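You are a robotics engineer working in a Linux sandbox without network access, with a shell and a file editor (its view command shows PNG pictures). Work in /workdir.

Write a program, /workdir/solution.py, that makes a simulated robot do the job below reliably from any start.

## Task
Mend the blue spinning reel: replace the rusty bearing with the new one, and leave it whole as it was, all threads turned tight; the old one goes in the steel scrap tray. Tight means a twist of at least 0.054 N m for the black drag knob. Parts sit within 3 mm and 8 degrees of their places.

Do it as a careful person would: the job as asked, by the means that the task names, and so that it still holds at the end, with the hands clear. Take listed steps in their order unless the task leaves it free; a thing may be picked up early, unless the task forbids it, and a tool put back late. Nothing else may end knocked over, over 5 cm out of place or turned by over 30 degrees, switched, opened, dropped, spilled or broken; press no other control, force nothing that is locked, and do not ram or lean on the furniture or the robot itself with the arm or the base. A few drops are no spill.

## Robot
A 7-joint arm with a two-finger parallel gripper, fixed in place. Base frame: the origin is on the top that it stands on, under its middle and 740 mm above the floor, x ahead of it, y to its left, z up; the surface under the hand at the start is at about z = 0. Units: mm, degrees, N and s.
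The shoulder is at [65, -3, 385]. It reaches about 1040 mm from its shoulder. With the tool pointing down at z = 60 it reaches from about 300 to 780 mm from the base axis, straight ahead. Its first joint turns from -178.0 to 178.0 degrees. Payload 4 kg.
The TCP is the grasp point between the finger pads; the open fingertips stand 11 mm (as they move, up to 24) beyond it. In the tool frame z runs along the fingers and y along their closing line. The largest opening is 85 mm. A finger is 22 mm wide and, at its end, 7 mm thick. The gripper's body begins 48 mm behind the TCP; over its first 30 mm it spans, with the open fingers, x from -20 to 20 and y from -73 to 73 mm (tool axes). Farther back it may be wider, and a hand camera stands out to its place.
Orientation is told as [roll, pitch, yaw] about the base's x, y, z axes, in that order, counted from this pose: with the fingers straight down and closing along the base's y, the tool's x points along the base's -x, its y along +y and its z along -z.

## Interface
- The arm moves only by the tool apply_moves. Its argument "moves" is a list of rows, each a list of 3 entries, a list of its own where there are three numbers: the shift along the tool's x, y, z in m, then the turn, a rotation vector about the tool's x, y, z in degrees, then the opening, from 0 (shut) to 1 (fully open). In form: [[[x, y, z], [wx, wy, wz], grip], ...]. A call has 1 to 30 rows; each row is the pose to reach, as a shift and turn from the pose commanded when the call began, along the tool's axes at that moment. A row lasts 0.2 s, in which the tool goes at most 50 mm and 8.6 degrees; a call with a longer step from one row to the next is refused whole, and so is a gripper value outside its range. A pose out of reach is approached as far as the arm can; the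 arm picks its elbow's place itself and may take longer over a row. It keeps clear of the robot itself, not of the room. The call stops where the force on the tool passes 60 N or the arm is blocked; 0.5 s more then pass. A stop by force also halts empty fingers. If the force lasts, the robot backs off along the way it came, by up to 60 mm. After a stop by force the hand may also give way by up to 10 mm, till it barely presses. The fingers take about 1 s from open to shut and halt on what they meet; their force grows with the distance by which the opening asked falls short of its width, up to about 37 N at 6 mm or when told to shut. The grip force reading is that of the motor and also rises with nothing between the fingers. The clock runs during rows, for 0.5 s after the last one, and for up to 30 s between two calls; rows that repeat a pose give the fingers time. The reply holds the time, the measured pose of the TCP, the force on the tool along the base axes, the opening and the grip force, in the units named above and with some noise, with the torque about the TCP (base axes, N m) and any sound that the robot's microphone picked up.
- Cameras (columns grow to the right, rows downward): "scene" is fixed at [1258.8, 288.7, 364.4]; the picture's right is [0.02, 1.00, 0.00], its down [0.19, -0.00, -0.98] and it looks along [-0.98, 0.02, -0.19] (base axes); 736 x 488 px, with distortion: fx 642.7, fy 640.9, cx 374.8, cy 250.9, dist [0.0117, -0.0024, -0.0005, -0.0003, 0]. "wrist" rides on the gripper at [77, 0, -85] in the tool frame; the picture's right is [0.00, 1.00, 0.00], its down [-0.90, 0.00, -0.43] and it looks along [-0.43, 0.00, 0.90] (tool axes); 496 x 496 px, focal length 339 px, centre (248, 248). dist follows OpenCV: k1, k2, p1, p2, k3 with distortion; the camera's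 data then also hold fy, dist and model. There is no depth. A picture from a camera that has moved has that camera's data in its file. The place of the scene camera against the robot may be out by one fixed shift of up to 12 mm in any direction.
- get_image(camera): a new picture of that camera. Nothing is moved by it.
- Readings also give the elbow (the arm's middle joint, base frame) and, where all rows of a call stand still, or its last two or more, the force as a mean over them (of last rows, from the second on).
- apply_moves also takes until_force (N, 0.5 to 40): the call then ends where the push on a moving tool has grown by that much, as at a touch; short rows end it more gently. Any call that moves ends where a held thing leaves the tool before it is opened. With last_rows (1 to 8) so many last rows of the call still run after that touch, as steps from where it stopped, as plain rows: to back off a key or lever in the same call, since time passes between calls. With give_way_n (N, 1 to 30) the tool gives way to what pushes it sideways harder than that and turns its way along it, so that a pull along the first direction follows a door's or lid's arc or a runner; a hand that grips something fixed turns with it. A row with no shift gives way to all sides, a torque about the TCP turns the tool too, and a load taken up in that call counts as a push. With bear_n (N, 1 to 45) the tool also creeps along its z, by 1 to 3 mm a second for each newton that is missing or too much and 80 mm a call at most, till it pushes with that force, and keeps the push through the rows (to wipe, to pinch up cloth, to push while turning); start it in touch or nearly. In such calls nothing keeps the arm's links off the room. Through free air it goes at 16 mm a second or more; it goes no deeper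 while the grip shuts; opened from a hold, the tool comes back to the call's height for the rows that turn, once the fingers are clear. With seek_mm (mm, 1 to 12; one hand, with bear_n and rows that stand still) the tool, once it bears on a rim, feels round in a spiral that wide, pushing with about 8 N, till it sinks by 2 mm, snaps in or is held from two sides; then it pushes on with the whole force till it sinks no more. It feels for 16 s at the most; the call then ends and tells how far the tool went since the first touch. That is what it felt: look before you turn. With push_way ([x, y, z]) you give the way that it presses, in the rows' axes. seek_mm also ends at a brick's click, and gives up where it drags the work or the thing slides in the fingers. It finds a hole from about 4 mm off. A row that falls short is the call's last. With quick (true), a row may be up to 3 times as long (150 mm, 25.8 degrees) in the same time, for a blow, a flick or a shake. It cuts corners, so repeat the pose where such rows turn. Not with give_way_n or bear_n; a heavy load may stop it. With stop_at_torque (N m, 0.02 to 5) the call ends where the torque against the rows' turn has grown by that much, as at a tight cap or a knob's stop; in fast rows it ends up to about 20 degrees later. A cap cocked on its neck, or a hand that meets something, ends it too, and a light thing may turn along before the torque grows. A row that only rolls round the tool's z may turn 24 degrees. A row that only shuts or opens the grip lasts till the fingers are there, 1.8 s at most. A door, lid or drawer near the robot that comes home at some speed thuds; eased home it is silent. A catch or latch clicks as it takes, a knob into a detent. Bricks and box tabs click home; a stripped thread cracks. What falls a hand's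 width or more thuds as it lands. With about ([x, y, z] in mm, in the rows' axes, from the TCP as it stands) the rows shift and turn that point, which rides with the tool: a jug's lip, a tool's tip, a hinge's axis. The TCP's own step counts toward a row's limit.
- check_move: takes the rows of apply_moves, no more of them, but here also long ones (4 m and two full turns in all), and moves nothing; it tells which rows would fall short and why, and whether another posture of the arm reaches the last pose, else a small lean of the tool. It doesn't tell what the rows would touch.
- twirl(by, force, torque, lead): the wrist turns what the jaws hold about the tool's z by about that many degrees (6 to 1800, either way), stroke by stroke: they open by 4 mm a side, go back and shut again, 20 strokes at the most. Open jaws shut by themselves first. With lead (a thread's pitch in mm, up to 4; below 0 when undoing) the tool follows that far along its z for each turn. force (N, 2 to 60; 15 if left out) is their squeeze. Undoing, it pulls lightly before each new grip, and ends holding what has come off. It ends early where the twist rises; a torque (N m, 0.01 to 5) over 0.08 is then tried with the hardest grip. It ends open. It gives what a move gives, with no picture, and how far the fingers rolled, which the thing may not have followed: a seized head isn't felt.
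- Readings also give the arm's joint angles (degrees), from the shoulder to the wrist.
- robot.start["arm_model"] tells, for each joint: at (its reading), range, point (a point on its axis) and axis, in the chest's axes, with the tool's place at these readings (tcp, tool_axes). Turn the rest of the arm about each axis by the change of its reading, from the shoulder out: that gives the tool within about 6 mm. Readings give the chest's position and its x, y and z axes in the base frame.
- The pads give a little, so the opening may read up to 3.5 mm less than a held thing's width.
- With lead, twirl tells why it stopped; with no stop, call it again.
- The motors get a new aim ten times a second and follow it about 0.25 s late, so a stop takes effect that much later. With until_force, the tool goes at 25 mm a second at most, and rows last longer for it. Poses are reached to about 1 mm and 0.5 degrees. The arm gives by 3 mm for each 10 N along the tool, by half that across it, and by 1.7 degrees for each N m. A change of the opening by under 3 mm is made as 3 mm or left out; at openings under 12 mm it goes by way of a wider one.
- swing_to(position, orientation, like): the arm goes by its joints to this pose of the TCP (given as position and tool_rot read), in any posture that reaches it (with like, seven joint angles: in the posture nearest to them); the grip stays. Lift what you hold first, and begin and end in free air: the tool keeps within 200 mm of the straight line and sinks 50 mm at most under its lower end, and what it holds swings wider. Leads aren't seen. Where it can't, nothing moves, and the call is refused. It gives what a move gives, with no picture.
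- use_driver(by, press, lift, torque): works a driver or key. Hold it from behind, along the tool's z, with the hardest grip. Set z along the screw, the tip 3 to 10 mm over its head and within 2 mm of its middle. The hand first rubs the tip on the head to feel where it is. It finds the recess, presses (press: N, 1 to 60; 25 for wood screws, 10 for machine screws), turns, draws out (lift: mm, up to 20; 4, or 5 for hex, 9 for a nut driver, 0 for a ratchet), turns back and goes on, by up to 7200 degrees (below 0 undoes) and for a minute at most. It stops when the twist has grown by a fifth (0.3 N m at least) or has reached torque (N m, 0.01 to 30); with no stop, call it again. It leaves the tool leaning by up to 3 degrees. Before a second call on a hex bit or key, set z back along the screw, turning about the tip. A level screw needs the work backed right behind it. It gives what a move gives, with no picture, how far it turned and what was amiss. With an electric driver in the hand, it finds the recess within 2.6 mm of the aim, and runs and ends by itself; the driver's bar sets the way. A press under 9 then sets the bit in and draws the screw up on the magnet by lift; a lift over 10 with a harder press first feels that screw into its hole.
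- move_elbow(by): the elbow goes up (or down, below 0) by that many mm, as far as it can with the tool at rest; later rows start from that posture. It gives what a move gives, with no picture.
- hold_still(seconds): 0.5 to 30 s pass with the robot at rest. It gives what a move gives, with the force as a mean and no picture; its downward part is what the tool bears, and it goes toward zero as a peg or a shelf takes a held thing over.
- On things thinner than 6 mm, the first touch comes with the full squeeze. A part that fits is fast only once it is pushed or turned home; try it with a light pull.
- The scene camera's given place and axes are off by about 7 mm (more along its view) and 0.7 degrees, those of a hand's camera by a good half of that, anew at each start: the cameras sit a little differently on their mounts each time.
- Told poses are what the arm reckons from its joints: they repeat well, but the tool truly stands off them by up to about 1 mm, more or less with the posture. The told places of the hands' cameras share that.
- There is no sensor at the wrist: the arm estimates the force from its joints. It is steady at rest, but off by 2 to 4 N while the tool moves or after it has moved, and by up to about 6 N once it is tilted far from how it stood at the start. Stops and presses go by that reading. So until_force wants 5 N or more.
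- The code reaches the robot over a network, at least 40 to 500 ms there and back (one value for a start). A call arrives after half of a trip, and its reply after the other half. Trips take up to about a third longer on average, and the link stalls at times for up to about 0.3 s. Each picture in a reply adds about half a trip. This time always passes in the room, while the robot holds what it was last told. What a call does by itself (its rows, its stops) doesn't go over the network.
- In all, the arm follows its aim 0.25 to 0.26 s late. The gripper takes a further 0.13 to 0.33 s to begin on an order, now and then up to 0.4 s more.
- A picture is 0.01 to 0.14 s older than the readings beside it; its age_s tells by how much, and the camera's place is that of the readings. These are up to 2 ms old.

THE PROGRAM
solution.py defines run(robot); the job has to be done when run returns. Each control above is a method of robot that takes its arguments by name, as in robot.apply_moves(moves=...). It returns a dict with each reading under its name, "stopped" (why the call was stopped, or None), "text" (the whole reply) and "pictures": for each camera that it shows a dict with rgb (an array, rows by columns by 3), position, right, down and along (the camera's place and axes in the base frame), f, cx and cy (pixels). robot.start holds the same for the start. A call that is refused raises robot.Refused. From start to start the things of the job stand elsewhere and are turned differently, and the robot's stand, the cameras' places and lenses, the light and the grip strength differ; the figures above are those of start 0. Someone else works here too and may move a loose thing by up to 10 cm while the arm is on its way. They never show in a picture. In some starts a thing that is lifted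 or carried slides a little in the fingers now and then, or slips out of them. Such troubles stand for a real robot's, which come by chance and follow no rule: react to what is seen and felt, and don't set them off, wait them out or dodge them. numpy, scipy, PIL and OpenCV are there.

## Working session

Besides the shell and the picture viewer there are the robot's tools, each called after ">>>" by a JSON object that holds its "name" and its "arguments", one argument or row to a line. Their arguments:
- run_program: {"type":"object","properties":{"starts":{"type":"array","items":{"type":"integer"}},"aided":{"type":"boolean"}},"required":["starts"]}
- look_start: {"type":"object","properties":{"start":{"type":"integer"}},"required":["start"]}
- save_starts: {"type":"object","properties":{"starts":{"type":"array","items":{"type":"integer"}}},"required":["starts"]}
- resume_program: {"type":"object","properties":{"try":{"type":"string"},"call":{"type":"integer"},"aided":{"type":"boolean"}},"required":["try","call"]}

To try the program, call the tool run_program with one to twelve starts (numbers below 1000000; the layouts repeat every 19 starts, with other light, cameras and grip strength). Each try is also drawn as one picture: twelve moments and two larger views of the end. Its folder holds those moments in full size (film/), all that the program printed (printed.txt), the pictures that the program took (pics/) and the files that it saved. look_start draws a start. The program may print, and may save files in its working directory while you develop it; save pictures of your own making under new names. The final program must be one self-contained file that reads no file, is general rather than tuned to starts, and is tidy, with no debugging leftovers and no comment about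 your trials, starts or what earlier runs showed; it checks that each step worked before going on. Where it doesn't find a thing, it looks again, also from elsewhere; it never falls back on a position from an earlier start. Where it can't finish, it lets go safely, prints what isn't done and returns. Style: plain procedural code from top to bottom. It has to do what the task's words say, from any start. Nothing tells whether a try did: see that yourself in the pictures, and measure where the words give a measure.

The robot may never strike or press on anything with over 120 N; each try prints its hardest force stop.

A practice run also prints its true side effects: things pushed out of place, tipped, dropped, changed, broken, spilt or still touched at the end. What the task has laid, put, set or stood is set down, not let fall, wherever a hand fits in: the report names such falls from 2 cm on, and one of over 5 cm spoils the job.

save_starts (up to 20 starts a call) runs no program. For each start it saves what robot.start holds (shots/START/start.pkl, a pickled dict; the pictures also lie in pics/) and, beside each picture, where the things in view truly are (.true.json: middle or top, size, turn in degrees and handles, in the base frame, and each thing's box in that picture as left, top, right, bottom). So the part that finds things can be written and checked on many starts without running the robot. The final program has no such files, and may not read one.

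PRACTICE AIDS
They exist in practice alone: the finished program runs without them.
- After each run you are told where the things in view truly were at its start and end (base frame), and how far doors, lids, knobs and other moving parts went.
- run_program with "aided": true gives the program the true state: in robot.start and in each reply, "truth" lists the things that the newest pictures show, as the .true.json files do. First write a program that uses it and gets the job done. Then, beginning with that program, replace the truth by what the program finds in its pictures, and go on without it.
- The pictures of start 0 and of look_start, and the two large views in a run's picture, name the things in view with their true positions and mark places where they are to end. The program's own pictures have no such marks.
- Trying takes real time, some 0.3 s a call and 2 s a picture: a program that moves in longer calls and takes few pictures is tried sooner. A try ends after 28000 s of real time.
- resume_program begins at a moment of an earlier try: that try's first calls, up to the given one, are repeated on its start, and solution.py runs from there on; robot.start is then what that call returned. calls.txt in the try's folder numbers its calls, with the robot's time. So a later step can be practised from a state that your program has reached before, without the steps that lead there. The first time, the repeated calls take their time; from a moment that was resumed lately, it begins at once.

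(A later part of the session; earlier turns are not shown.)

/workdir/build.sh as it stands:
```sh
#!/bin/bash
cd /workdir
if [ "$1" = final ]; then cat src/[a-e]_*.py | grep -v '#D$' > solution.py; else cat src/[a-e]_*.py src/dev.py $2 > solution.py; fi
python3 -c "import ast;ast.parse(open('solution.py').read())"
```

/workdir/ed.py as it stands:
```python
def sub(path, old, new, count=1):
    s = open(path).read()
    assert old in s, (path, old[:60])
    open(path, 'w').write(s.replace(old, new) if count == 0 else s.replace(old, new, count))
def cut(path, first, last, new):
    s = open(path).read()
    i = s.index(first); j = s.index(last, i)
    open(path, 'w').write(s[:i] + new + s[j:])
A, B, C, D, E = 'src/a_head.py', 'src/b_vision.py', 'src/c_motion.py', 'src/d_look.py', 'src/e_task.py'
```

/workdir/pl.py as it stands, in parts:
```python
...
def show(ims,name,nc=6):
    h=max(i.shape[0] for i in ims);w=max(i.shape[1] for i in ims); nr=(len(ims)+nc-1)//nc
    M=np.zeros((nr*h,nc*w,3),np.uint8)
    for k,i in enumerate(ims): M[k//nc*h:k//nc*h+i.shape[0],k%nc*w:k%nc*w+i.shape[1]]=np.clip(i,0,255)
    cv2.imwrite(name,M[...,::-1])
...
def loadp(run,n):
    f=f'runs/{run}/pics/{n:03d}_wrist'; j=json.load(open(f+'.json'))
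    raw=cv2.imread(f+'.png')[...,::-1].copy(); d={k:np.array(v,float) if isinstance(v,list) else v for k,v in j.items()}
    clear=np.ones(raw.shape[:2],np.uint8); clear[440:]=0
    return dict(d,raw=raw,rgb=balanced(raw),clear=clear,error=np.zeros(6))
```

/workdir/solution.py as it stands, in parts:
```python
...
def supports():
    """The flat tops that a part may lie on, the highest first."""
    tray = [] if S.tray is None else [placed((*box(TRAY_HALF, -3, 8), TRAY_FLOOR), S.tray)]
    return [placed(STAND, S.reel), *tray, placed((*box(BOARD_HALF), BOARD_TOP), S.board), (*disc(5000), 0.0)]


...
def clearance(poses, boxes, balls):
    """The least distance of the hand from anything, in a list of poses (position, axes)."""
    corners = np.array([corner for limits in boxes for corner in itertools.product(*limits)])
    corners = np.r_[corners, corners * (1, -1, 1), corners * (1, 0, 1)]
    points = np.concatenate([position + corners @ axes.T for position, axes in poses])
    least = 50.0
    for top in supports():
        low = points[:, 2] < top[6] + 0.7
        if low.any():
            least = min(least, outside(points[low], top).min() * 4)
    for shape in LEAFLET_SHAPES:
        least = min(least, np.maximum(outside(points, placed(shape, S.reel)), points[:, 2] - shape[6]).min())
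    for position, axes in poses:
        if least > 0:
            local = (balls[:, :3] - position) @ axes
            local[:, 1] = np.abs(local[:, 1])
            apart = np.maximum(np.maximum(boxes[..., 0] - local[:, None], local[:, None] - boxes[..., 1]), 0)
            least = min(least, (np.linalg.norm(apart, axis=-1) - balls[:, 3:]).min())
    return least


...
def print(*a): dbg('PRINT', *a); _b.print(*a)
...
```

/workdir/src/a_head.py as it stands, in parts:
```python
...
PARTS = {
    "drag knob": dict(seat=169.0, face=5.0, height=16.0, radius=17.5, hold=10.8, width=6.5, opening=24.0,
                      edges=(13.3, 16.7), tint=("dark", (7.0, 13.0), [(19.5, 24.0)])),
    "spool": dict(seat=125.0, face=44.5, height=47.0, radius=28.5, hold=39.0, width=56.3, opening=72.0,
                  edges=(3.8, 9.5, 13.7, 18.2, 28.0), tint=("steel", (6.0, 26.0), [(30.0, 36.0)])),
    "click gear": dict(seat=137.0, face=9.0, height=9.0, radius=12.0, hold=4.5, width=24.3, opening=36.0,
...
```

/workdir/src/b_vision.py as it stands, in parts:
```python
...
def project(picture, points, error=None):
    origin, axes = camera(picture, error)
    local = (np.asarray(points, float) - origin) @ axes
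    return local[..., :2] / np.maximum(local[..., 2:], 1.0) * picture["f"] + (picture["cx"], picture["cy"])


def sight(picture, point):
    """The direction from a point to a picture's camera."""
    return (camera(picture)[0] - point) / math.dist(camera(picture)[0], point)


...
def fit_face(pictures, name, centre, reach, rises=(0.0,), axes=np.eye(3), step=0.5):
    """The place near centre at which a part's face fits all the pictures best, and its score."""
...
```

>>> {"name": "resume_program", "arguments": {
  "try": "022_start57",
  "call": 150,
  "aided": true
}}

```text
start 57: the program ran to its end; ended at 441 s after 88 calls; force stops 0; side effects: none; picture: runs/034_start57/film.png
truly, at the start (base frame, mm): new bearing middle [489.0, 397.0, 18.0], turned 172.0 degrees; spool with green line middle [407.0, 315.0, 148.0], turned 45.0 degrees; black drag knob middle [407.0, 315.0, 177.0], turned 45.0 degrees; scrap top [573.0, 435.0, 18.0], turned -73.0 degrees; spinning reel leaflet middle [137.0, 423.0, 133.0], turned 40.0 degrees; blue spinning reel middle [368.0, 305.0, 94.0], turned 45.0 degrees
truly, at the end (base frame, mm): new bearing middle [490.0, 398.0, 18.0], turned 172.0 degrees; brass click gear middle [384.0, 174.0, 18.0], turned 30.0 degrees; spool with green line middle [519.0, 280.0, 38.0], turned 30.0 degrees; black drag knob middle [434.0, 208.0, 22.0], turned 121.0 degrees; rusty bearing middle [574.0, 438.0, 22.0], turned 105.0 degrees; scrap top [574.0, 435.0, 18.0], turned -73.0 degrees; blue spinning reel middle [369.0, 305.0, 94.0], turned 45.0 degrees; reel service board middle [410.0, 297.0, 7.0], turned 45.0 degrees; steel scrap tray middle [574.0, 435.0, 24.0], turned -73.0 degrees; spinning reel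 leaflet middle [137.0, 423.0, 133.0], turned 40.0 degrees
Could not fit the new bearing: stop.
Not done: fit the new bearing; fit the click gear; fit the spool; screw the drag knob tight.
```

```bash
cd /workdir && grep -v -E "^   \.|touch$|likely" runs/034_start57/log.txt | sed -E 's/^(PIC [0-9]+).*(knob [^|]*).*/\1 \2/' | cut -c1-200 | sed -n 17,190p; sed -n '/flipped/,$p' runs/034_start57/log.txt | grep -A25 "^spot" | head -30 | cut -c1-200
```

```text
  is_part drag knob [448.62 210.18  19.  ] [0. 0. 1.] [0.62 0.63] [0.61 0.64]
flip [321.01 166.87  14.  ] offset=[  5.45 -20.35   8.84] yaw=105.00 lean=-44.00 slide=-9.01 bite=2.34 room=17.13 cost=7.20
===== flipped
PIC 5 knob [329, 158, 23] t138 y-176 
PIC 6 knob [329, 158, 23] t138 y-176 
  flat drag knob 0.79 [329.26 162.66  17.  ]
  is_part drag knob [329.37 162.59  19.  ] [0. 0. 1.] [0.55 0.33] [0.9  0.47]
PIC 7 knob [329, 158, 23] t138 y-176 
PIC 8 knob [329, 158, 23] t138 y-176 
  slanted knob's underside 1.20 [328.1  163.44  26.38] 40 106
grasp drag knob offset=[  2.29 -11.78  13.85] yaw=641 lean=60.00 slide=-6.00 bite=6.00 room=7.65 cost=194.31 hold=4.50 width=35.00 opening=47.00 square=False
PIC 9 knob [329, 158, 23] t138 y-176 
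PIC 10 knob [329, 158, 23] t138 y-176 
spot drag knob [455.36 202.23  14.  ] offset=[12.74 -8.59 10.17] yaw=146.00 lean=-37.50 slide=-6.00 bite=6.00 room=15.37 cost=48.01
PIC 11 knob [449, 206, 219] t78 y62 
  taken 0 2633
PIC 12 knob [465, 196, 22] t0 y76 
PIC 13 knob [465, 196, 22] t0 y76 
  flat drag knob 0.85 [465.17 197.17  19.  ]
  is_part drag knob [465.24 197.16  19.  ] [0. 0. 1.] [0.57 0.57] [0.44 0.73]
grasp drag knob offset=[ 0.   0.  21.4] yaw=75.19 lean=0.00 slide=0.00 bite=3.00 room=29.28 cost=2.84 hold=10.80 width=6.50 opening=24.00 square=True
PIC 14 knob [465, 196, 22] t0 y76 
  again [-0.2  -0.16  0.  ]
  is_part drag knob [465.04 197.    19.  ] [0. 0. 1.] [0.72 0.55] [0.8  0.73]
PIC 15 knob [465, 196, 22] t0 y76 
  again [ 0.22 -0.22  0.  ]
  is_part drag knob [465.27 196.78  19.  ] [0. 0. 1.] [0.56 0.69] [0.75 0.8 ]
PIC 16 knob [464, 196, 47] t0 y76 
spot drag knob [434.15 209.3   14.  ] offset=[ 0.   0.  21.4] yaw=121.56 lean=0.00 slide=0.00 bite=3.00 room=15.20 cost=1.80
PIC 17 knob [435, 208, 208] t0 y121 
  taken 0 3054
PIC 18 knob [434, 208, 22] t0 y121 
PRINT Could not fit the new bearing: stop.
PRINT Not done: fit the new bearing; fit the click gear; fit the spool; screw the drag knob tight.
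CPU 16.14 wall 281.86
spot drag knob [455.36 202.23  14.  ] offset=[12.74 -8.59 10.17] yaw=146.00 lean=-37.50 slide=-6.00 bite=6.00 room=15.37 cost=48.01
   . apply 3  379.40 (172) [350.6, 55.5, 92.3] [0.0, 60.0, -78.9] F [1.0, 3.8, -2.0] Tz 0.28 w 32.00 j [-62, -44, 127]
   . apply 8  381.70 (177) [349.8, 54.8, 232.8] [0.3, 0.2, -78.8] F [1.2, 1.7, -1.4] Tz -0.04 w 32.00 j [-16, -31, 75]
   . apply 18  386.00 (185) [456.3, 202.5, 231.9] [0.0, -0.1, 146.2] F [0.6, -0.6, 0.7] Tz 0.02 w 32.00 j [30, 5, -57]
PIC 11 new [490, 398, 18] t0 y172 | gear [384, 174, 18] t0 y30 | spool [519, 280, 38] t0 y30 | knob [449, 206, 219] t78 y62 | rusty [574, 438, 22] t0 y105 | reel [369, 305, 94] t0 y45 | tray [574, 435
  taken 0 2633
   . apply 3  387.60 (189) [523.8, 156.0, 231.9] [0.0, -0.2, 146.3] F [0.5, 2.2, 1.1] Tz 0.00 w 32.00 j [22, 6, -49]
   . apply 5  389.40 (194) [524.3, 156.3, 141.2] [-0.3, -37.7, 146.3] F [0.0, 1.4, -0.9] Tz 0.15 w 32.00 j [2, -5, -32]
   . apply 3  390.70 (196) [491.2, 179.1, 88.7] [-0.2, -37.6, 146.3] F [2.7, -0.5, 0.1] Tz 0.05 w 32.00 j [4, -6, -31]
   . apply 12 {'until_force': 8.0} 393.80 (203) [468.8, 194.1, 53.5] [-0.2, -37.5, 146.3] F [1.8, 0.3, 0.1] Tz 0.13 w 32.00 j [5, -6, -30]
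   . apply 15 {'until_force': 5.5} 397.10 (212) [469.0, 194.1, 39.2] [-0.2, -37.5, 146.2] F [1.5, 0.8, 1.4] Tz 0.24 w 32.00 j [5, -6, -29]
     >> stopped in row 13: touch
   . apply 1  398.40 (215) [469.0, 194.1, 39.2] [-0.2, -37.5, 146.2] F [1.4, 1.0, 0.7] Tz 0.23 w 45.20 j [5, -6, -29]
   . apply 5  400.10 (216) [523.6, 155.6, 140.7] [-0.2, -37.4, 146.2] F [0.7, 0.3, -3.2] Tz 0.00 w 45.20 j [2, -5, -32]
   . apply 5  401.80 (219) [523.5, 155.9, 232.2] [0.1, -0.1, 146.0] F [3.3, 1.3, 0.7] Tz -0.03 w 45.20 j [22, 6, -49]
   . apply 5  403.50 (221) [399.9, 239.8, 232.6] [0.1, 0.0, 146.0] F [1.9, 0.3, -0.3] Tz -0.02 w 45.20 j [39, 6, -66]
PIC 12 new [490, 398, 18] t0 y172 | gear [384, 174, 18] t0 y30 | spool [519, 280, 38] t0 y30 | knob [465, 196, 22] t0 y76 | rusty [574, 438, 22] t0 y105 | reel [369, 305, 94] t0 y45 | tray [574, 435, 
  likely drag knob 0.74 [464.92 197.3   19.  ]
  likely drag knob 0.61 [315.15 307.22  19.  ]
  likely drag knob 0.61 [395.68 300.73  19.  ]
   . apply 4  405.50 (224) [511.4, 165.7, 231.6] [0.2, -0.3, 146.1] F [0.4, 1.6, 0.8] Tz 0.00 w 45.20 j [24, 6, -50]
PIC 13 new [490, 398, 18] t0 y172 | gear [384, 174, 18] t0 y30 | spool [519, 280, 38] t0 y30 | knob [465, 196, 22] t0 y76 | rusty [574, 438, 22] t0 y105 | reel [369, 305, 94] t0 y45 | tray [574, 435, 
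  flat drag knob 0.85 [465.17 197.17  19.  ]
  is_part drag knob [465.24 197.16  19.  ] [0. 0. 1.] [0.57 0.57] [0.44 0.73]
grasp drag knob offset=[ 0.   0.  21.4] yaw=75.19 lean=0.00 slide=0.00 bite=3.00 room=29.28 cost=2.84 hold=10.80 width=6.50 opening=24.00 square=True
   . apply 10  409.10 (229) [465.2, 197.8, 232.5] [0.1, 0.0, 75.2] F [1.7, 0.7, 0.2] Tz 0.00 w 45.20 j [43, 26, -115]
--
spot drag knob [434.15 209.3   14.  ] offset=[ 0.   0.  21.4] yaw=121.56 lean=0.00 slide=0.00 bite=3.00 room=15.20 cost=1.80
   . apply 7  423.50 (253) [464.6, 196.6, 232.4] [0.2, 0.1, 76.4] F [2.3, 0.1, -0.9] Tz 0.04 w 6.50 j [43, 25, -114]
   . apply 6  425.40 (256) [434.0, 209.1, 232.0] [0.1, 0.2, 121.5] F [3.0, -1.2, -0.2] Tz 0.02 w 6.50 j [39, 13, -80]
```

```bash
cd /workdir && sed -n '/^_run2/,$p' runs/027_start97/solution.py > res.py; cat res.py | cut -c1-200; grep -m2 "   \. " runs/027_start97/log.txt | cut -c1-100; grep -n "" runs/027_start97/calls.txt | sed -n 1,2p; ./build.sh dev res.py; python3 - <<'EOF'
import re
t=[l for l in open('/workdir/runs/027_start97/log.txt') if l.startswith('   . ')][0]
print(t[:80])
a=open('/workdir/runs/027_start97/calls.txt').read().split('\n'); b=open('/workdir/runs/026_start97/calls.txt').read().split('\n')
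for i,(x,y) in enumerate(zip(a,b)):
    if x!=y: print(a[i-2:i+3],b[i-2:i+3]); break
EOF
```

```text
_run2 = run
def run(robot):
    start = dict(robot.start)
    start.setdefault("arm_model", {'point': [[60.0, 0.0, -128.3], [64.0, -3.6, 0.0], [158.3, 91.8, 162.2], [251.0, 195.2, 320.4], [401.7, 53.8, 292.0], [476.7, -19.9, 279.7], [477.0, -19.7, 112.2]]})
    start["arm_model"] = dict(start["arm_model"], at=start["joint angles"])
    class R:
        def __getattr__(s, n): return start if n == "start" else getattr(robot, n)
    _run2(R())
_attempt = attempt; _K = [0]
def attempt(step, *parts):
    _K[0] += 1
    if _K[0] == 1:
        S.links = np.array([420.888, 314.428, 309.6])
        S.shoulder = np.array([60.1, -0.1, 384.8])
        S.reel, S.board, S.tray, S.camera_error = np.array([618.06, 101.7, 45.0]), np.array([621.596, 84.022, 45.0]), np.array([713.0, 190.0, 55.0]), np.array([3.44, 0.72, 8.03, 0.05, 0.18, -0.07])
        S.places = {'drag knob': np.array([742.0, 66.0, 14.0]), 'rusty bearing': np.array([713.0, 192.0, 18.0])}
        S.last_seen = dict(S.places); S.stack = ['new bearing', 'click gear']; S.grip = min(1.0, S.reply["width"] / 85); S.first_turns = {'drag knob': S.reel[2], 'spool': S.reel[2] + 20}
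        S.last_seen["spool"] = np.array([525., -80, 14])
    if _K[0] > 7: _attempt(step, *parts)
   . apply 1  414.10 (783) [603.1, 117.1, 232.6] [-0.1, -0.1, 134.8] F [-1.8, 2.4, 0.0] Tz -0.10 w 0
   . apply 6  416.50 (787) [478.0, -32.7, 231.7] [-0.2, -0.1, 134.8] F [-0.5, 3.5, -1.6] Tz -0.02 w 
1:1 0.1 s get_image
2:2 0.4 s get_image
   . apply 1  414.10 (783) [603.1, 117.1, 232.6] [-0.1, -0.1, 134.8] F [-1.8, 2.
['264 411.3 s apply_moves', '265 413.1 s apply_moves', '266 414.1 s apply_moves', '267 414.3 s get_image', '268 416.5 s apply_moves'] ['264 411.3 s apply_moves', '265 413.1 s apply_moves', '266 413.3 s get_image', '267 414.6 s apply_moves', '268 414.9 s get_image']
```

>>> {"name": "resume_program", "arguments": {
  "try": "026_start97",
  "call": 265,
  "aided": true
}}

```text
start 97: the program ran to its end; ended at 732 s after 169 calls; force stops 0; side effects: none; picture: runs/035_start97/film.png
truly, at the start (base frame, mm): new bearing middle [658.0, 9.0, 18.0], turned -121.0 degrees; spool with green line middle [619.0, 103.0, 148.0], turned 45.0 degrees; black drag knob middle [619.0, 103.0, 177.0], turned 45.0 degrees; scrap top [713.0, 190.0, 18.0], turned 55.0 degrees; spinning reel leaflet middle [361.0, 213.0, 133.0], turned 50.0 degrees
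truly, at the end (base frame, mm): spool with green line middle [620.0, 103.0, 148.0], turned -75.0 degrees; black drag knob middle [619.0, 103.0, 177.0], turned 46.0 degrees; rusty bearing middle [713.0, 192.0, 22.0], turned 90.0 degrees; scrap top [713.0, 190.0, 18.0], turned 55.0 degrees; blue spinning reel middle [581.0, 93.0, 94.0], turned 45.0 degrees; reel service board middle [622.0, 85.0, 7.0], turned 45.0 degrees; spinning reel leaflet middle [361.0, 213.0, 133.0], turned 50.0 degrees; steel scrap tray middle [713.0, 190.0, 24.0], turned 55.0 degrees
The drag knob is tight: 0.42 N m.
The reel is mended.
```

```bash
cd /workdir; grep -v -E "^   \.|touch$|likely" runs/035_start97/log.txt | sed -E 's/^(PIC [0-9]+).*(spool [^|]*).*/\1 \2/' | cut -c1-200 | sed -n 8,70p
```

```text
===== fit the spool
PIC 1 spool [435, -165, 24] t180 y-150 
  is_part click gear [618.36 100.99 146.  ] [0. 0. 1.] [0.39] [0.71]
PIC 2 spool [435, -165, 24] t180 y-150 
PIC 3 spool [435, -165, 24] t180 y-150 
  flat spool 0.69 [ 434.42 -165.1    42.5 ]
  is_part spool [ 435.36 -164.93   44.5 ] [0. 0. 1.] [0.19 0.24] [0.92 0.96]
  upturned [ 434.66 -165.11   47.  ] [0.58 0.66] [0.96 0.98]
grasp spool offset=[-11.02  -5.14   7.02] yaw=205.00 lean=60.00 slide=-0.00 bite=6.00 room=50.00 cost=193.80 hold=23.50 width=56.30 opening=72.00 square=False
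PIC 4 spool [435, -165, 24] t180 y-150 
PIC 5 spool [435, -165, 24] t180 y-150 
spot spool [487.25 -36.19  14.  ] offset=[  2.17 -12.32   7.22] yaw=100.00 lean=-60.00 slide=-0.00 bite=6.00 room=44.79 cost=64.20
PIC 6 spool [482, -6, 239] t120 y112 
  taken 0 5326
PIC 7 spool [481, -22, 41] t89 y-160 
PIC 8 spool [481, -22, 41] t89 y-160 
  flat spool 0.28 [475.68 -21.66  72.5 ]
  is_part spool [475.99 -20.99  58.5 ] [0. 0. 1.] [0.06 0.02] [0.41 0.42]
  upturned [479.81 -24.18  61.  ] [0.26 0.14] [0.48 0.46]
PIC 9 spool [481, -22, 41] t89 y-160 
  toppled 1.40 [480.91 -23.83 107.  ]
grasp spool offset=[ 0.54 -1.75 13.92] yaw=107.00 lean=-7.50 slide=0.00 bite=6.00 room=11.23 cost=146.39 hold=23.50 width=56.30 opening=72.00 square=False
PIC 10 spool [481, -22, 41] t89 y-160 
PIC 11 spool [481, -22, 41] t89 y-160 
spot spool [501.39 -50.33  14.  ] offset=[  3.63 -11.88   7.17] yaw=107.00 lean=-60.00 slide=0.00 bite=6.00 room=45.26 cost=37.50
PIC 12 spool [492, -21, 240] t97 y178 
  taken 0 5326
PIC 13 spool [508, -68, 38] t0 y-90 
PIC 14 spool [508, -68, 38] t0 y-90 
  flat spool 1.01 [507.98 -68.1   56.5 ]
  is_part spool [507.97 -68.41  58.5 ] [0. 0. 1.] [0.61 0.55] [1.   0.85]
grasp spool offset=[ 0.    0.   17.04] yaw=107.17 lean=0.00 slide=0.00 bite=3.00 room=50.00 cost=0.00 hold=39.00 width=56.30 opening=72.00 square=True
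PIC 15 spool [508, -68, 38] t0 y-90 
  again [-0.33 -0.87  0.  ]
  is_part spool [507.65 -69.28  58.5 ] [0. 0. 1.] [0.53 0.53] [0.92 0.85]
PIC 16 spool [508, -68, 38] t0 y-90 
  again [-0.44 -0.2   0.  ]
  is_part spool [507.21 -69.48  58.5 ] [0. 0. 1.] [0.53 0.51] [0.91 0.92]
PIC 17 spool [618, 102, 221] t1 y-57 
in hand spool 0.62 [0.52 0.56 0.  ]
seated spool 0.50
PIC 18 spool [619, 103, 148] t0 y-75 
PIC 19 spool [619, 103, 148] t0 y-75 
height on shaft spool [ 0.24  0.84 -1.  ] 0.73 0.09
  is_part spool [618.6  101.83 168.5 ] [0. 0. 1.] [0.44 0.46] [0.65 0.46]
===== screw the drag knob tight
PIC 20 spool [619, 103, 148] t0 y-75 
  is_part spool [619.27 102.27 169.5 ] [0. 0. 1.] [0.47] [0.37]
PIC 21 spool [619, 103, 148] t0 y-75 
PIC 22 spool [619, 103, 148] t0 y-75 
  flat drag knob 0.90 [740.57  66.33  21.  ]
  is_part drag knob [740.69  65.87  19.  ] [0. 0. 1.] [0.59 0.61] [0.58 0.65]
grasp drag knob offset=[ 0.   0.  21.4] yaw=294.35 lean=0.00 slide=0.00 bite=3.00 room=14.68 cost=3.70 hold=10.80 width=6.50 opening=24.00 square=True
PIC 23 spool [619, 103, 148] t0 y-75 
  again [ 0.64 -0.49  0.  ]
  is_part drag knob [741.33  65.39  19.  ] [0. 0. 1.] [0.61 0.55] [0.62 0.6 ]
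PIC 24 spool [619, 103, 148] t0 y-75 
  again [0.06 0.49 0.  ]
  is_part drag knob [741.39  65.88  19.  ] [0. 0. 1.] [0.52 0.54] [0.75 0.62]
PIC 25 spool [619, 103, 148] t0 y-75 
in hand drag knob 0.42 [-1.01 -0.18 -0.  ]
knob touch 174.10
pull 0.00 [-2.0, 0.1, -3.1] 4.51
```

```bash
cd /workdir && cat > fix.py <<'EOF'
from ed import *
sub(C, '''    least = 50.0
    for top in supports():
        low = points[:, 2] < top[6] + 0.7
''', '''    margins = np.tile(np.where(corners[:, 2] < -45, 7.0, 0.7), len(poses))     # only fingers come close to a top
    least = 50.0
    for top in supports():
        low = points[:, 2] < top[6] + margins
''')
EOF
python3 fix.py; python3 t33.py | cut -c1-200; ./build.sh final; python3 lint.py | grep -v "unused local"; grep -n -i -E "dbg|#D|keep\(|truth|trial|start [0-9]" solution.py; wc -l solution.py; rm -rf src_v036; cp -r src src_v036
```

```text
032_start57 (5, 6, 7, 8) [320.45 148.21  20.69] 180 198 namespace(offset=array([ 5.22, -0.64, 19.62]), yaw=np.int64(533), lean=np.float64(-15.0), slide=np.float64(0.0), bite=3.0, room=np.float64(15.03
    165.0 [455.36 202.23  14.  ] namespace(offset=array([ 10.83, -13.86,  10.16]), yaw=np.int64(668), lean=np.float64(60.0), slide=np.float64(0.0), bite=3.0, room=np.float64(27.762342630644618), cost=
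032_start57 (12, 13, 14, 15) [430.51 224.54  22.43] 144 246 None 0.1
033_start57 (16, 17, 18, 19) [418.57 220.24  22.78] 180 232 namespace(offset=array([ 8.77, -8.18, 13.85]), yaw=np.int64(317), lean=np.float64(60.0), slide=np.float64(-6.0), bite=6.0, room=np.float64(6
    -120.0 [455.36 202.23  14.  ] namespace(offset=array([ 12.06, -11.24,   8.  ]), yaw=np.int64(137), lean=np.float64(-45.0), slide=np.float64(-6.0), bite=6.0, room=np.float64(22.37034176149139), cos
033_start57 (23, 24, 25, 26) [436.22 222.37  20.93] 146 310 namespace(offset=array([ 3.02, -4.31, 19.62]), yaw=np.int64(485), lean=np.float64(-15.0), slide=np.float64(0.0), bite=3.0, room=np.float64(1
    131.10119620858757 [441.22 188.08  14.  ] namespace(offset=array([ 13.48, -11.31,  10.16]), yaw=np.int64(320), lean=np.float64(60.0), slide=np.float64(0.0), bite=3.0, room=np.float64(25.8839939278
033_start57 (78, 79, 80, 81) [481.55 185.67  16.15] 74 140 namespace(offset=array([ 4.03, -3.38, 19.62]), yaw=np.int64(140), lean=np.float64(-15.0), slide=np.float64(0.0), bite=3.0, room=np.float64(14
    -89.0 [455.36 202.23  14.  ] namespace(offset=array([ 12.35, -10.36,  12.37]), yaw=np.int64(140), lean=np.float64(-52.5), slide=np.float64(0.0), bite=3.0, room=np.float64(20.71225326387492), cost=
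030_start57 (5, 6, 7, 8) [321.37 149.68  22.68] 164 356 namespace(offset=array([11.64, -2.9 , 13.85]), yaw=np.int64(706), lean=np.float64(60.0), slide=np.float64(-6.0), bite=6.0, room=np.float64(5.052
    -104.23089981114842 [455.36 202.23  14.  ] namespace(offset=array([ 11.86, -11.45,   8.  ]), yaw=np.int64(856), lean=np.float64(-45.0), slide=np.float64(-6.0), bite=6.0, room=np.float64(22.7490350
030_start57 (5,) [470.  230.   16.5] 180 0 namespace(offset=array([ -4.16, -11.43,   7.02]), yaw=np.int64(250), lean=np.float64(60.0), slide=np.float64(-0.0), bite=6.0, room=np.float64(16.389630942141
    -120.0 [540.21 301.22  14.  ] namespace(offset=array([  5.14, -11.02,   7.02]), yaw=np.int64(115), lean=np.float64(-60.0), slide=np.float64(-0.0), bite=6.0, room=50.0, cost=np.float64(65.399999999
030_start57 (5,) [470.  230.   41.5] 90 0 namespace(offset=array([ 8.55, -0.  , 11.14]), yaw=np.int64(180), lean=np.float64(-37.5), slide=np.float64(0.0), bite=6.0, room=np.float64(19.377360630075543)
    52.5 [540.21 301.22  14.  ] namespace(offset=array([ -2.88, -10.76,   8.55]), yaw=np.int64(255), lean=np.float64(52.5), slide=np.float64(0.0), bite=6.0, room=np.float64(20.107903061387866), cost=n
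030_start57 (5,) [470.  250.   41.5] 90 130 namespace(offset=array([ 0.  ,  0.  , 14.04]), yaw=np.int64(130), lean=np.float64(0.0), slide=np.float64(-0.0), bite=6.0, room=np.float64(6.458797513337487)
    -90.0 [540.21 301.22  14.  ] namespace(offset=array([  5.14, -11.02,   7.02]), yaw=np.int64(115), lean=np.float64(-60.0), slide=np.float64(-0.0), bite=6.0, room=50.0, cost=np.float64(30.5999999999
unused []
S attrs not initialised ['__dict__', 'aim', 'aim_axes', 'axes', 'lean', 'position', 'reply', 'yaw']
long lines []
1593 solution.py
```

>>> {"name": "run_program", "arguments": {
  "starts": [96,99,100,101,103,105,109,114,116,117,123,126]
}}

```text
start 96: the program ran to its end; ended at 707 s after 350 calls; force stops 0; side effects: none; picture: runs/036_start96/film.png
truly, at the start (base frame, mm): new bearing middle [407.0, 503.0, 18.0], turned -129.0 degrees; spool with green line middle [490.0, 365.0, 148.0], turned 180.0 degrees; black drag knob middle [490.0, 365.0, 177.0], turned 180.0 degrees; scrap top [283.0, 433.0, 18.0], turned -73.0 degrees; steel scrap tray middle [283.0, 433.0, 24.0], turned -73.0 degrees
truly, at the end (base frame, mm): spool with green line middle [488.0, 365.0, 148.0], turned -180.0 degrees; black drag knob middle [488.0, 365.0, 177.0], turned 2.0 degrees; rusty bearing middle [291.0, 436.0, 22.0], turned 105.0 degrees; scrap top [282.0, 433.0, 18.0], turned -73.0 degrees; blue spinning reel middle [522.0, 345.0, 94.0], turned -179.0 degrees; reel service board middle [499.0, 380.0, 7.0], turned 180.0 degrees; steel scrap tray middle [282.0, 433.0, 24.0], turned -73.0 degrees; spinning reel leaflet middle [428.0, 97.0, 133.0], turned -177.0 degrees
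The drag knob is tight: 0.56 N m.
The reel is mended.

start 99: the program ran to its end; ended at 625 s after 362 calls; force stops 0; side effects: none; picture: runs/036_start99/film.png
truly, at the start (base frame, mm): new bearing middle [687.0, 63.0, 18.0], turned -144.0 degrees; spool with green line middle [548.0, 103.0, 148.0], turned 45.0 degrees; black drag knob middle [548.0, 103.0, 177.0], turned 45.0 degrees; scrap top [672.0, 229.0, 18.0], turned -136.0 degrees; spinning reel leaflet middle [421.0, 348.0, 133.0], turned 55.0 degrees; blue spinning reel middle [510.0, 93.0, 94.0], turned 45.0 degrees; reel service board middle [552.0, 85.0, 7.0], turned 45.0 degrees; steel scrap tray middle [672.0, 229.0, 24.0], turned -136.0 degrees
truly, at the end (base frame, mm): spool with green line middle [550.0, 102.0, 148.0], turned 45.0 degrees; black drag knob middle [550.0, 103.0, 177.0], turned 47.0 degrees; rusty bearing middle [673.0, 229.0, 22.0], turned 45.0 degrees; scrap top [674.0, 229.0, 18.0], turned -136.0 degrees; blue spinning reel middle [511.0, 93.0, 94.0], turned 45.0 degrees; reel service board middle [553.0, 85.0, 7.0], turned 45.0 degrees; spinning reel leaflet middle [421.0, 348.0, 133.0], turned 55.0 degrees; steel scrap tray middle [674.0, 229.0, 24.0], turned -136.0 degrees
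the spool is no longer where it was; trying again
The drag knob is tight: 0.67 N m.
The reel is mended.

start 100: the program ran to its end; ended at 624 s after 331 calls; force stops 0; side effects: none; picture: runs/036_start100/film.png
truly, at the start (base frame, mm): new bearing middle [706.0, -288.0, 18.0], turned -119.0 degrees; spool with green line middle [510.0, -165.0, 148.0], turned 0.0 degrees; black drag knob middle [510.0, -165.0, 177.0], turned 0.0 degrees; scrap top [660.0, -145.0, 18.0], turned 0.0 degrees; blue spinning reel middle [476.0, -145.0, 94.0], turned 0.0 degrees; spinning reel leaflet middle [469.0, 116.0, 133.0], turned -4.0 degrees; reel service board middle [500.0, -180.0, 7.0], turned 0.0 degrees; steel scrap tray middle [660.0, -145.0, 24.0], turned 0.0 degrees
truly, at the end (base frame, mm): spool with green line middle [511.0, -166.0, 148.0], turned 0.0 degrees; black drag knob middle [511.0, -165.0, 177.0], turned 2.0 degrees; rusty bearing middle [663.0, -145.0, 22.0], turned 0.0 degrees; scrap top [660.0, -145.0, 18.0], turned 0.0 degrees; blue spinning reel middle [477.0, -145.0, 94.0], turned 0.0 degrees; reel service board middle [500.0, -180.0, 7.0], turned 0.0 degrees; spinning reel leaflet middle [469.0, 116.0, 133.0], turned -4.0 degrees; steel scrap tray middle [660.0, -145.0, 24.0], turned 0.0 degrees
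The drag knob is tight: 0.48 N m.
The reel is mended.

start 101: the program ran to its end; ended at 718 s after 390 calls; force stops 0; side effects: none; picture: runs/036_start101/film.png
truly, at the start (base frame, mm): new bearing middle [619.0, 327.0, 18.0], turned 10.0 degrees; spool with green line middle [477.0, 244.0, 148.0], turned 45.0 degrees; black drag knob middle [477.0, 244.0, 177.0], turned 45.0 degrees; scrap top [711.0, 288.0, 18.0], turned -79.0 degrees; blue spinning reel middle [439.0, 234.0, 94.0], turned 45.0 degrees; reel service board middle [481.0, 226.0, 7.0], turned 45.0 degrees
truly, at the end (base frame, mm): spool with green line middle [480.0, 245.0, 148.0], turned 45.0 degrees; black drag knob middle [479.0, 245.0, 177.0], turned 33.0 degrees; rusty bearing middle [698.0, 289.0, 22.0], turned 88.0 degrees; scrap top [712.0, 288.0, 18.0], turned -79.0 degrees; blue spinning reel middle [440.0, 235.0, 94.0], turned 45.0 degrees; reel service board middle [482.0, 227.0, 7.0], turned 45.0 degrees; spinning reel leaflet middle [329.0, 476.0, 133.0], turned 56.0 degrees; steel scrap tray middle [712.0, 288.0, 24.0], turned -79.0 degrees
the drag knob slipped out of the fingers; trying again
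The drag knob is tight: 0.52 N m.
The reel is mended.

start 103: the program ran to its end; ended at 643 s after 354 calls; force stops 0; side effects: none; picture: runs/036_start103/film.png
truly, at the start (base frame, mm): new bearing middle [287.0, 424.0, 18.0], turned -35.0 degrees; spool with green line middle [490.0, 365.0, 148.0], turned 180.0 degrees; black drag knob middle [490.0, 365.0, 177.0], turned -180.0 degrees; scrap top [340.0, 345.0, 18.0], turned -180.0 degrees; spinning reel leaflet middle [409.0, 125.0, 133.0], turned -175.0 degrees
truly, at the end (base frame, mm): spool with green line middle [488.0, 364.0, 148.0], turned 179.0 degrees; black drag knob middle [489.0, 364.0, 177.0], turned 1.0 degrees; rusty bearing middle [338.0, 344.0, 22.0], turned 180.0 degrees; scrap top [339.0, 345.0, 18.0], turned 180.0 degrees; blue spinning reel middle [523.0, 344.0, 94.0], turned -180.0 degrees; steel scrap tray middle [339.0, 345.0, 24.0], turned 180.0 degrees; reel service board middle [499.0, 380.0, 7.0], turned 180.0 degrees; spinning reel leaflet middle [409.0, 125.0, 133.0], turned -175.0 degrees
the click gear slipped out of the fingers; trying again
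the click gear slipped out of the fingers; trying again
The drag knob is tight: 0.41 N m.
The reel is mended.

start 105: the program ran to its end; ended at 544 s after 319 calls; force stops 0; side effects: none; picture: runs/036_start105/film.png
truly, at the start (base frame, mm): new bearing middle [303.0, 473.0, 18.0], turned -126.0 degrees; spool with green line middle [490.0, 365.0, 148.0], turned 180.0 degrees; black drag knob middle [490.0, 365.0, 177.0], turned 180.0 degrees; scrap top [355.0, 342.0, 18.0], turned 163.0 degrees; steel scrap tray middle [355.0, 342.0, 24.0], turned 163.0 degrees
truly, at the end (base frame, mm): spool with green line middle [490.0, 365.0, 148.0], turned -180.0 degrees; black drag knob middle [490.0, 365.0, 177.0], turned 0.0 degrees; rusty bearing middle [354.0, 339.0, 22.0], turned 150.0 degrees; scrap top [355.0, 342.0, 18.0], turned 163.0 degrees; blue spinning reel middle [524.0, 345.0, 94.0], turned -180.0 degrees; steel scrap tray middle [355.0, 342.0, 24.0], turned 163.0 degrees; reel service board middle [500.0, 380.0, 7.0], turned 180.0 degrees; spinning reel leaflet middle [488.0, 109.0, 133.0], turned -173.0 degrees
The drag knob is tight: 0.53 N m.
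The reel is mended.

start 109: the program ran to its end; ended at 604 s after 328 calls; force stops 0; side effects: none; picture: runs/036_start109/film.png
truly, at the start (base frame, mm): new bearing middle [705.0, 108.0, 18.0], turned 114.0 degrees; spool with green line middle [548.0, 32.0, 148.0], turned 45.0 degrees; black drag knob middle [548.0, 32.0, 177.0], turned 45.0 degrees; scrap top [640.0, 152.0, 18.0], turned 45.0 degrees
truly, at the end (base frame, mm): spool with green line middle [549.0, 31.0, 148.0], turned 45.0 degrees; black drag knob middle [549.0, 32.0, 177.0], turned 47.0 degrees; rusty bearing middle [640.0, 153.0, 22.0], turned 45.0 degrees; scrap top [640.0, 152.0, 18.0], turned 45.0 degrees; blue spinning reel middle [511.0, 22.0, 94.0], turned 45.0 degrees; reel service board middle [552.0, 14.0, 7.0], turned 45.0 degrees; spinning reel leaflet middle [378.0, 195.0, 133.0], turned 45.0 degrees; steel scrap tray middle [640.0, 152.0, 24.0], turned 45.0 degrees
the click gear is no longer where it was; trying again
The drag knob is tight: 0.55 N m.
The reel is mended.

start 114: the program ran to its end; ended at 630 s after 353 calls; force stops 0; side effects: none; picture: runs/036_start114/film.png
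truly, at the start (base frame, mm): new bearing middle [489.0, 397.0, 18.0], turned 172.0 degrees; spool with green line middle [407.0, 315.0, 148.0], turned 45.0 degrees; black drag knob middle [407.0, 315.0, 177.0], turned 45.0 degrees; scrap top [573.0, 435.0, 18.0], turned -73.0 degrees; blue spinning reel middle [368.0, 305.0, 94.0], turned 45.0 degrees; reel service board middle [410.0, 297.0, 7.0], turned 45.0 degrees
truly, at the end (base frame, mm): spool with green line middle [406.0, 316.0, 148.0], turned 46.0 degrees; black drag knob middle [406.0, 315.0, 177.0], turned 47.0 degrees; rusty bearing middle [572.0, 435.0, 22.0], turned 105.0 degrees; scrap top [573.0, 435.0, 18.0], turned -73.0 degrees; blue spinning reel middle [368.0, 306.0, 94.0], turned 45.0 degrees; reel service board middle [410.0, 297.0, 7.0], turned 45.0 degrees; spinning reel leaflet middle [137.0, 423.0, 133.0], turned 40.0 degrees; steel scrap tray middle [573.0, 435.0, 24.0], turned -73.0 degrees
The drag knob is tight: 0.54 N m.
The reel is mended.

start 116: the program ran to its end; ended at 641 s after 387 calls; force stops 0; side effects: none; picture: runs/036_start116/film.png
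truly, at the start (base frame, mm): new bearing middle [658.0, 9.0, 18.0], turned -121.0 degrees; spool with green line middle [619.0, 103.0, 148.0], turned 45.0 degrees; black drag knob middle [619.0, 103.0, 177.0], turned 45.0 degrees; scrap top [713.0, 190.0, 18.0], turned 55.0 degrees; spinning reel leaflet middle [361.0, 213.0, 133.0], turned 50.0 degrees
truly, at the end (base frame, mm): spool with green line middle [617.0, 103.0, 148.0], turned 45.0 degrees; black drag knob middle [618.0, 102.0, 177.0], turned 48.0 degrees; rusty bearing middle [709.0, 189.0, 22.0], turned 90.0 degrees; scrap top [712.0, 189.0, 18.0], turned 55.0 degrees; blue spinning reel middle [580.0, 93.0, 94.0], turned 45.0 degrees; reel service board middle [622.0, 85.0, 7.0], turned 45.0 degrees; spinning reel leaflet middle [361.0, 213.0, 133.0], turned 50.0 degrees; steel scrap tray middle [712.0, 189.0, 24.0], turned 55.0 degrees
The drag knob is tight: 0.57 N m.
The reel is mended.

start 117: the program ran to its end; ended at 581 s after 346 calls; force stops 0; side effects: none; picture: runs/036_start117/film.png
truly, at the start (base frame, mm): new bearing middle [808.0, 165.0, 18.0], turned 43.0 degrees; spool with green line middle [619.0, 103.0, 148.0], turned 45.0 degrees; black drag knob middle [619.0, 103.0, 177.0], turned 45.0 degrees; scrap top [768.0, 41.0, 16.0], turned -141.0 degrees
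truly, at the end (base frame, mm): spool with green line middle [618.0, 103.0, 148.0], turned 45.0 degrees; black drag knob middle [619.0, 103.0, 177.0], turned 31.0 degrees; rusty bearing middle [769.0, 38.0, 19.0], turned 60.0 degrees; scrap top [769.0, 40.0, 15.0], turned -140.0 degrees; blue spinning reel middle [580.0, 93.0, 94.0], turned 45.0 degrees; reel service board middle [622.0, 85.0, 7.0], turned 45.0 degrees; spinning reel leaflet middle [502.0, 345.0, 133.0], turned 47.0 degrees; steel scrap tray middle [770.0, 39.0, 21.0], turned -140.0 degrees
The drag knob is tight: 0.54 N m.
The reel is mended.

start 123: the program ran to its end; ended at 640 s after 353 calls; force stops 0; side effects: none; picture: runs/036_start123/film.png
truly, at the start (base frame, mm): new bearing middle [650.0, 80.0, 18.0], turned -85.0 degrees; spool with green line middle [583.0, 138.0, 148.0], turned 45.0 degrees; black drag knob middle [583.0, 138.0, 177.0], turned 45.0 degrees; scrap top [801.0, 219.0, 18.0], turned 146.0 degrees
truly, at the end (base frame, mm): spool with green line middle [584.0, 137.0, 148.0], turned 46.0 degrees; black drag knob middle [584.0, 138.0, 177.0], turned 47.0 degrees; scrap top [804.0, 221.0, 17.0], turned 146.0 degrees; blue spinning reel middle [546.0, 128.0, 94.0], turned 45.0 degrees; reel service board middle [587.0, 120.0, 7.0], turned 45.0 degrees; spinning reel leaflet middle [342.0, 290.0, 133.0], turned 40.0 degrees; steel scrap tray middle [805.0, 222.0, 23.0], turned 146.0 degrees
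The drag knob is tight: 0.61 N m.
The reel is mended.

start 126: the program ran to its end; ended at 660 s after 408 calls; force stops 0; side effects: none; picture: runs/036_start126/film.png
truly, at the start (base frame, mm): new bearing middle [613.0, 285.0, 18.0], turned 117.0 degrees; spool with green line middle [548.0, 173.0, 148.0], turned 45.0 degrees; black drag knob middle [548.0, 173.0, 177.0], turned 45.0 degrees; scrap top [758.0, 167.0, 15.0], turned 60.0 degrees
truly, at the end (base frame, mm): spool with green line middle [546.0, 174.0, 148.0], turned -75.0 degrees; black drag knob middle [547.0, 173.0, 177.0], turned 48.0 degrees; rusty bearing middle [756.0, 167.0, 20.0], turned 43.0 degrees; scrap top [758.0, 166.0, 15.0], turned 60.0 degrees; blue spinning reel middle [509.0, 164.0, 94.0], turned 45.0 degrees; reel service board middle [551.0, 156.0, 7.0], turned 45.0 degrees; spinning reel leaflet middle [410.0, 399.0, 133.0], turned 54.0 degrees; steel scrap tray middle [759.0, 166.0, 21.0], turned 60.0 degrees
the spool slipped out of the fingers; trying again
the new bearing slipped out of the fingers; trying again
The drag knob is tight: 0.37 N m.
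The reel is mended.
```

View /workdir/runs/036_start123/film.png

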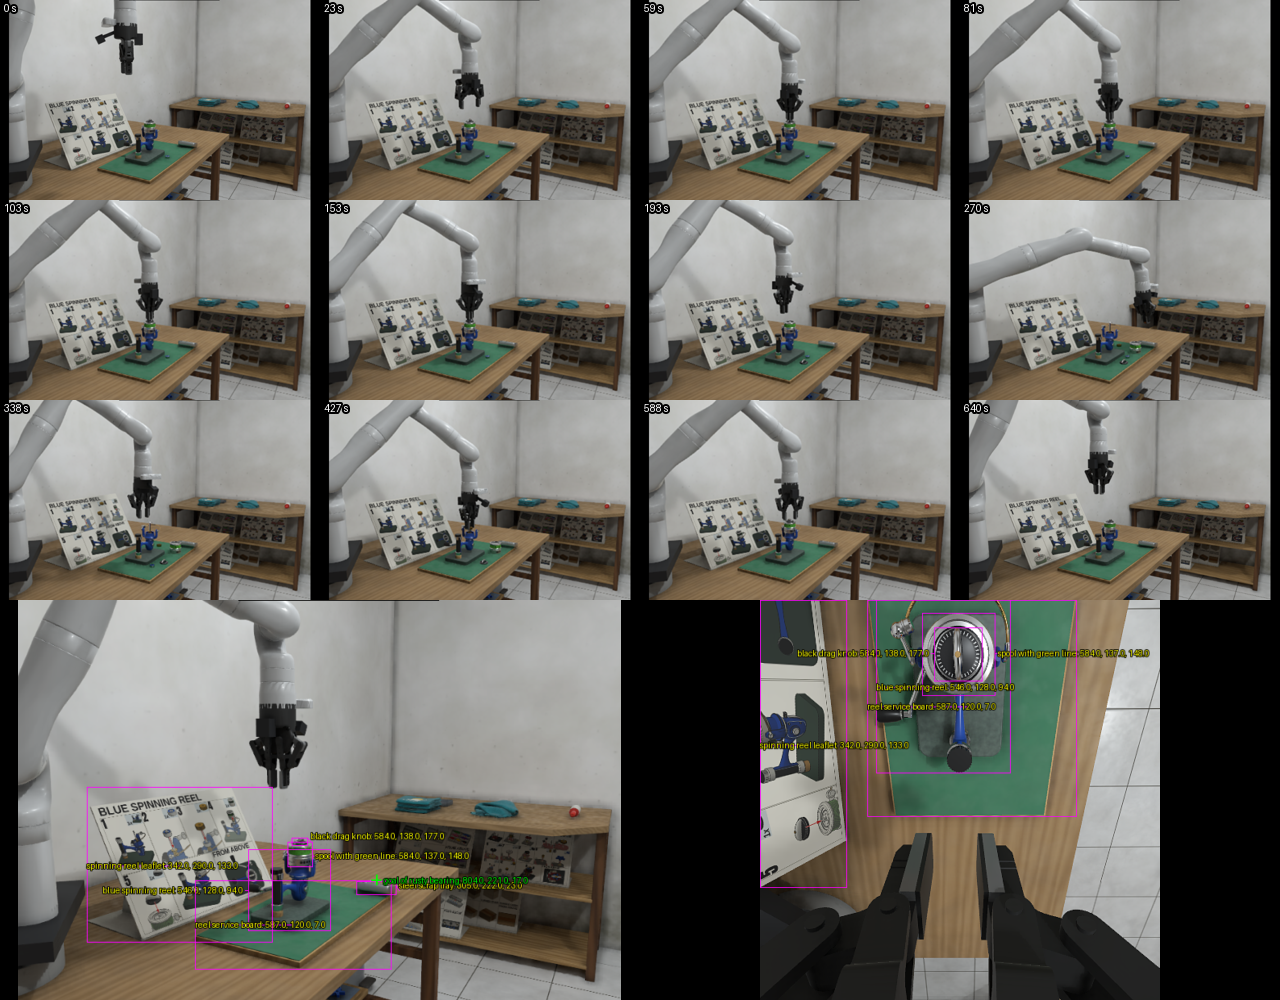

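View /workdir/runs/036_start126/film.png

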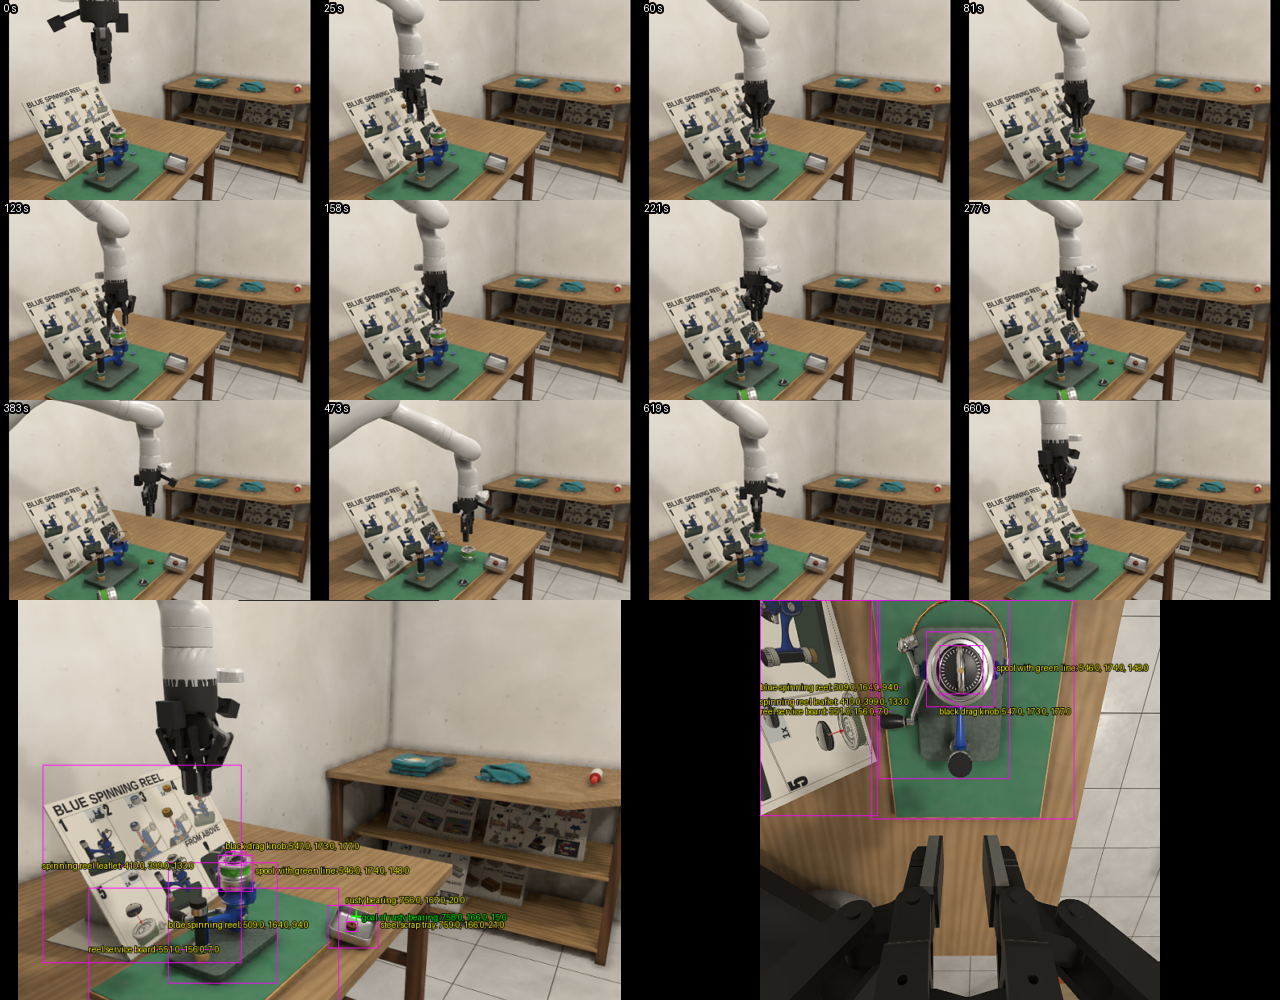

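```bash
cd /workdir; cat mp.py; for s in 123 126 103 101; do ls runs/036_start$s/pics/*.png | wc -l; done; ls runs/036_start123/pics | head -5; ls runs/036_start123/film
```

```text
import sys,glob,json,cv2,numpy as np
run=sys.argv[1]; lo,hi=int(sys.argv[2]),int(sys.argv[3]); nc=int(sys.argv[4]) if len(sys.argv)>4 else 5; sz=int(sys.argv[5]) if len(sys.argv)>5 else 300
fs=[f for f in sorted(glob.glob(f'runs/{run}/pics/*_wrist.png')) if lo<=int(f.split('/')[-1][:3])<=hi]
ims=[]
for f in fs:
    im=cv2.resize(cv2.imread(f),(sz,sz),interpolation=cv2.INTER_AREA); j=json.load(open(f[:-3]+'json'))
    cv2.putText(im,f.split('/')[-1][:3]+' '+str([int(x) for x in j['position']]),(3,14),0,0.45,(0,255,255),1); ims.append(im)
while len(ims)%nc: ims.append(np.zeros_like(ims[0]))
cv2.imwrite('m.png',np.vstack([np.hstack(ims[i:i+nc]) for i in range(0,len(ims),nc)]))
66
82
66
75
000_scene.json
000_scene.png
000_wrist.json
000_wrist.png
001_scene.json
00_0s.png
01_23s.png
02_59s.png
03_81s.png
04_103s.png
05_153s.png
06_193s.png
07_270s.png
08_338s.png
09_427s.png
10_588s.png
11_640s.png
```

```bash
cd /workdir && cat > verify.py <<'EOF'
import sys
exec(open('pl.py').read())
# usage: verify.py run  start:shaftx,shafty,trayx,trayy ...
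run=sys.argv[1]; rows=[]
for a in sys.argv[2:]:
    s,v=a.split(':'); sx,sy,tx,ty=map(float,v.split(','))
    r=f'{run}_start{s}'; ns=sorted(int(f.split('/')[-1][:3]) for f in glob.glob(f'runs/{r}/pics/*_wrist.png'))
    P={n:loadp(r,n) for n in ns}
    def crop(p,c,half):
        u,v=project(p,c); 
        if not(20<u<476 and 20<v<330): return None
        h=int(half*p['f']/np.linalg.norm(p['position']-c)); u,v=int(u),int(v)
        return cv2.resize(cv2.copyMakeBorder(p['raw'],h,h,h,h,0)[v:v+2*h,u:u+2*h],(130,130),interpolation=cv2.INTER_CUBIC)
    def label(im,t): im=im.copy(); cv2.putText(im,t,(2,12),0,0.42,(255,255,0),1); return im
    out=[]
    for name in ('rusty bearing','new bearing','click gear','spool','drag knob'):
        c=np.array([sx,sy,PARTS[name]['seat']+PARTS[name]['face']]); best=None
        for n in ns:
            if crop(P[n],c,30) is None or np.linalg.norm(P[n]['position']-c)>260: continue
            sc,_=fit_face([P[n]],name,c,7)
            if sc>{'drag knob':0.7,'spool':0.6}.get(name,0.75): best=n
        out.append(label(crop(P[best],c,32),f'{s} #{best}') if best else np.zeros((130,130,3),np.uint8))
    c=np.array([tx,ty,22.]); seen=[n for n in ns if crop(P[n],c,60) is not None and sight(P[n],c)[2]>0.8]
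    out.append(label(crop(P[seen[-1]],c,60),f'#{seen[-1]}/{ns[-1]}'))
    rows+=out
show(rows,'m.png',12)
EOF
python3 verify.py 036 96:489,365,282,433 99:549,103,674,229 100:511,-165,660,-145 101:478,245,712,288 103:489,364,339,345 105:490,365,355,342 109:549,32,640,152 114:406,315,573,435 116:618,103,712,189 117:619,103,769,40 123:584,138,804,221 126:547,173,758,166
```

```text
(no output)
```

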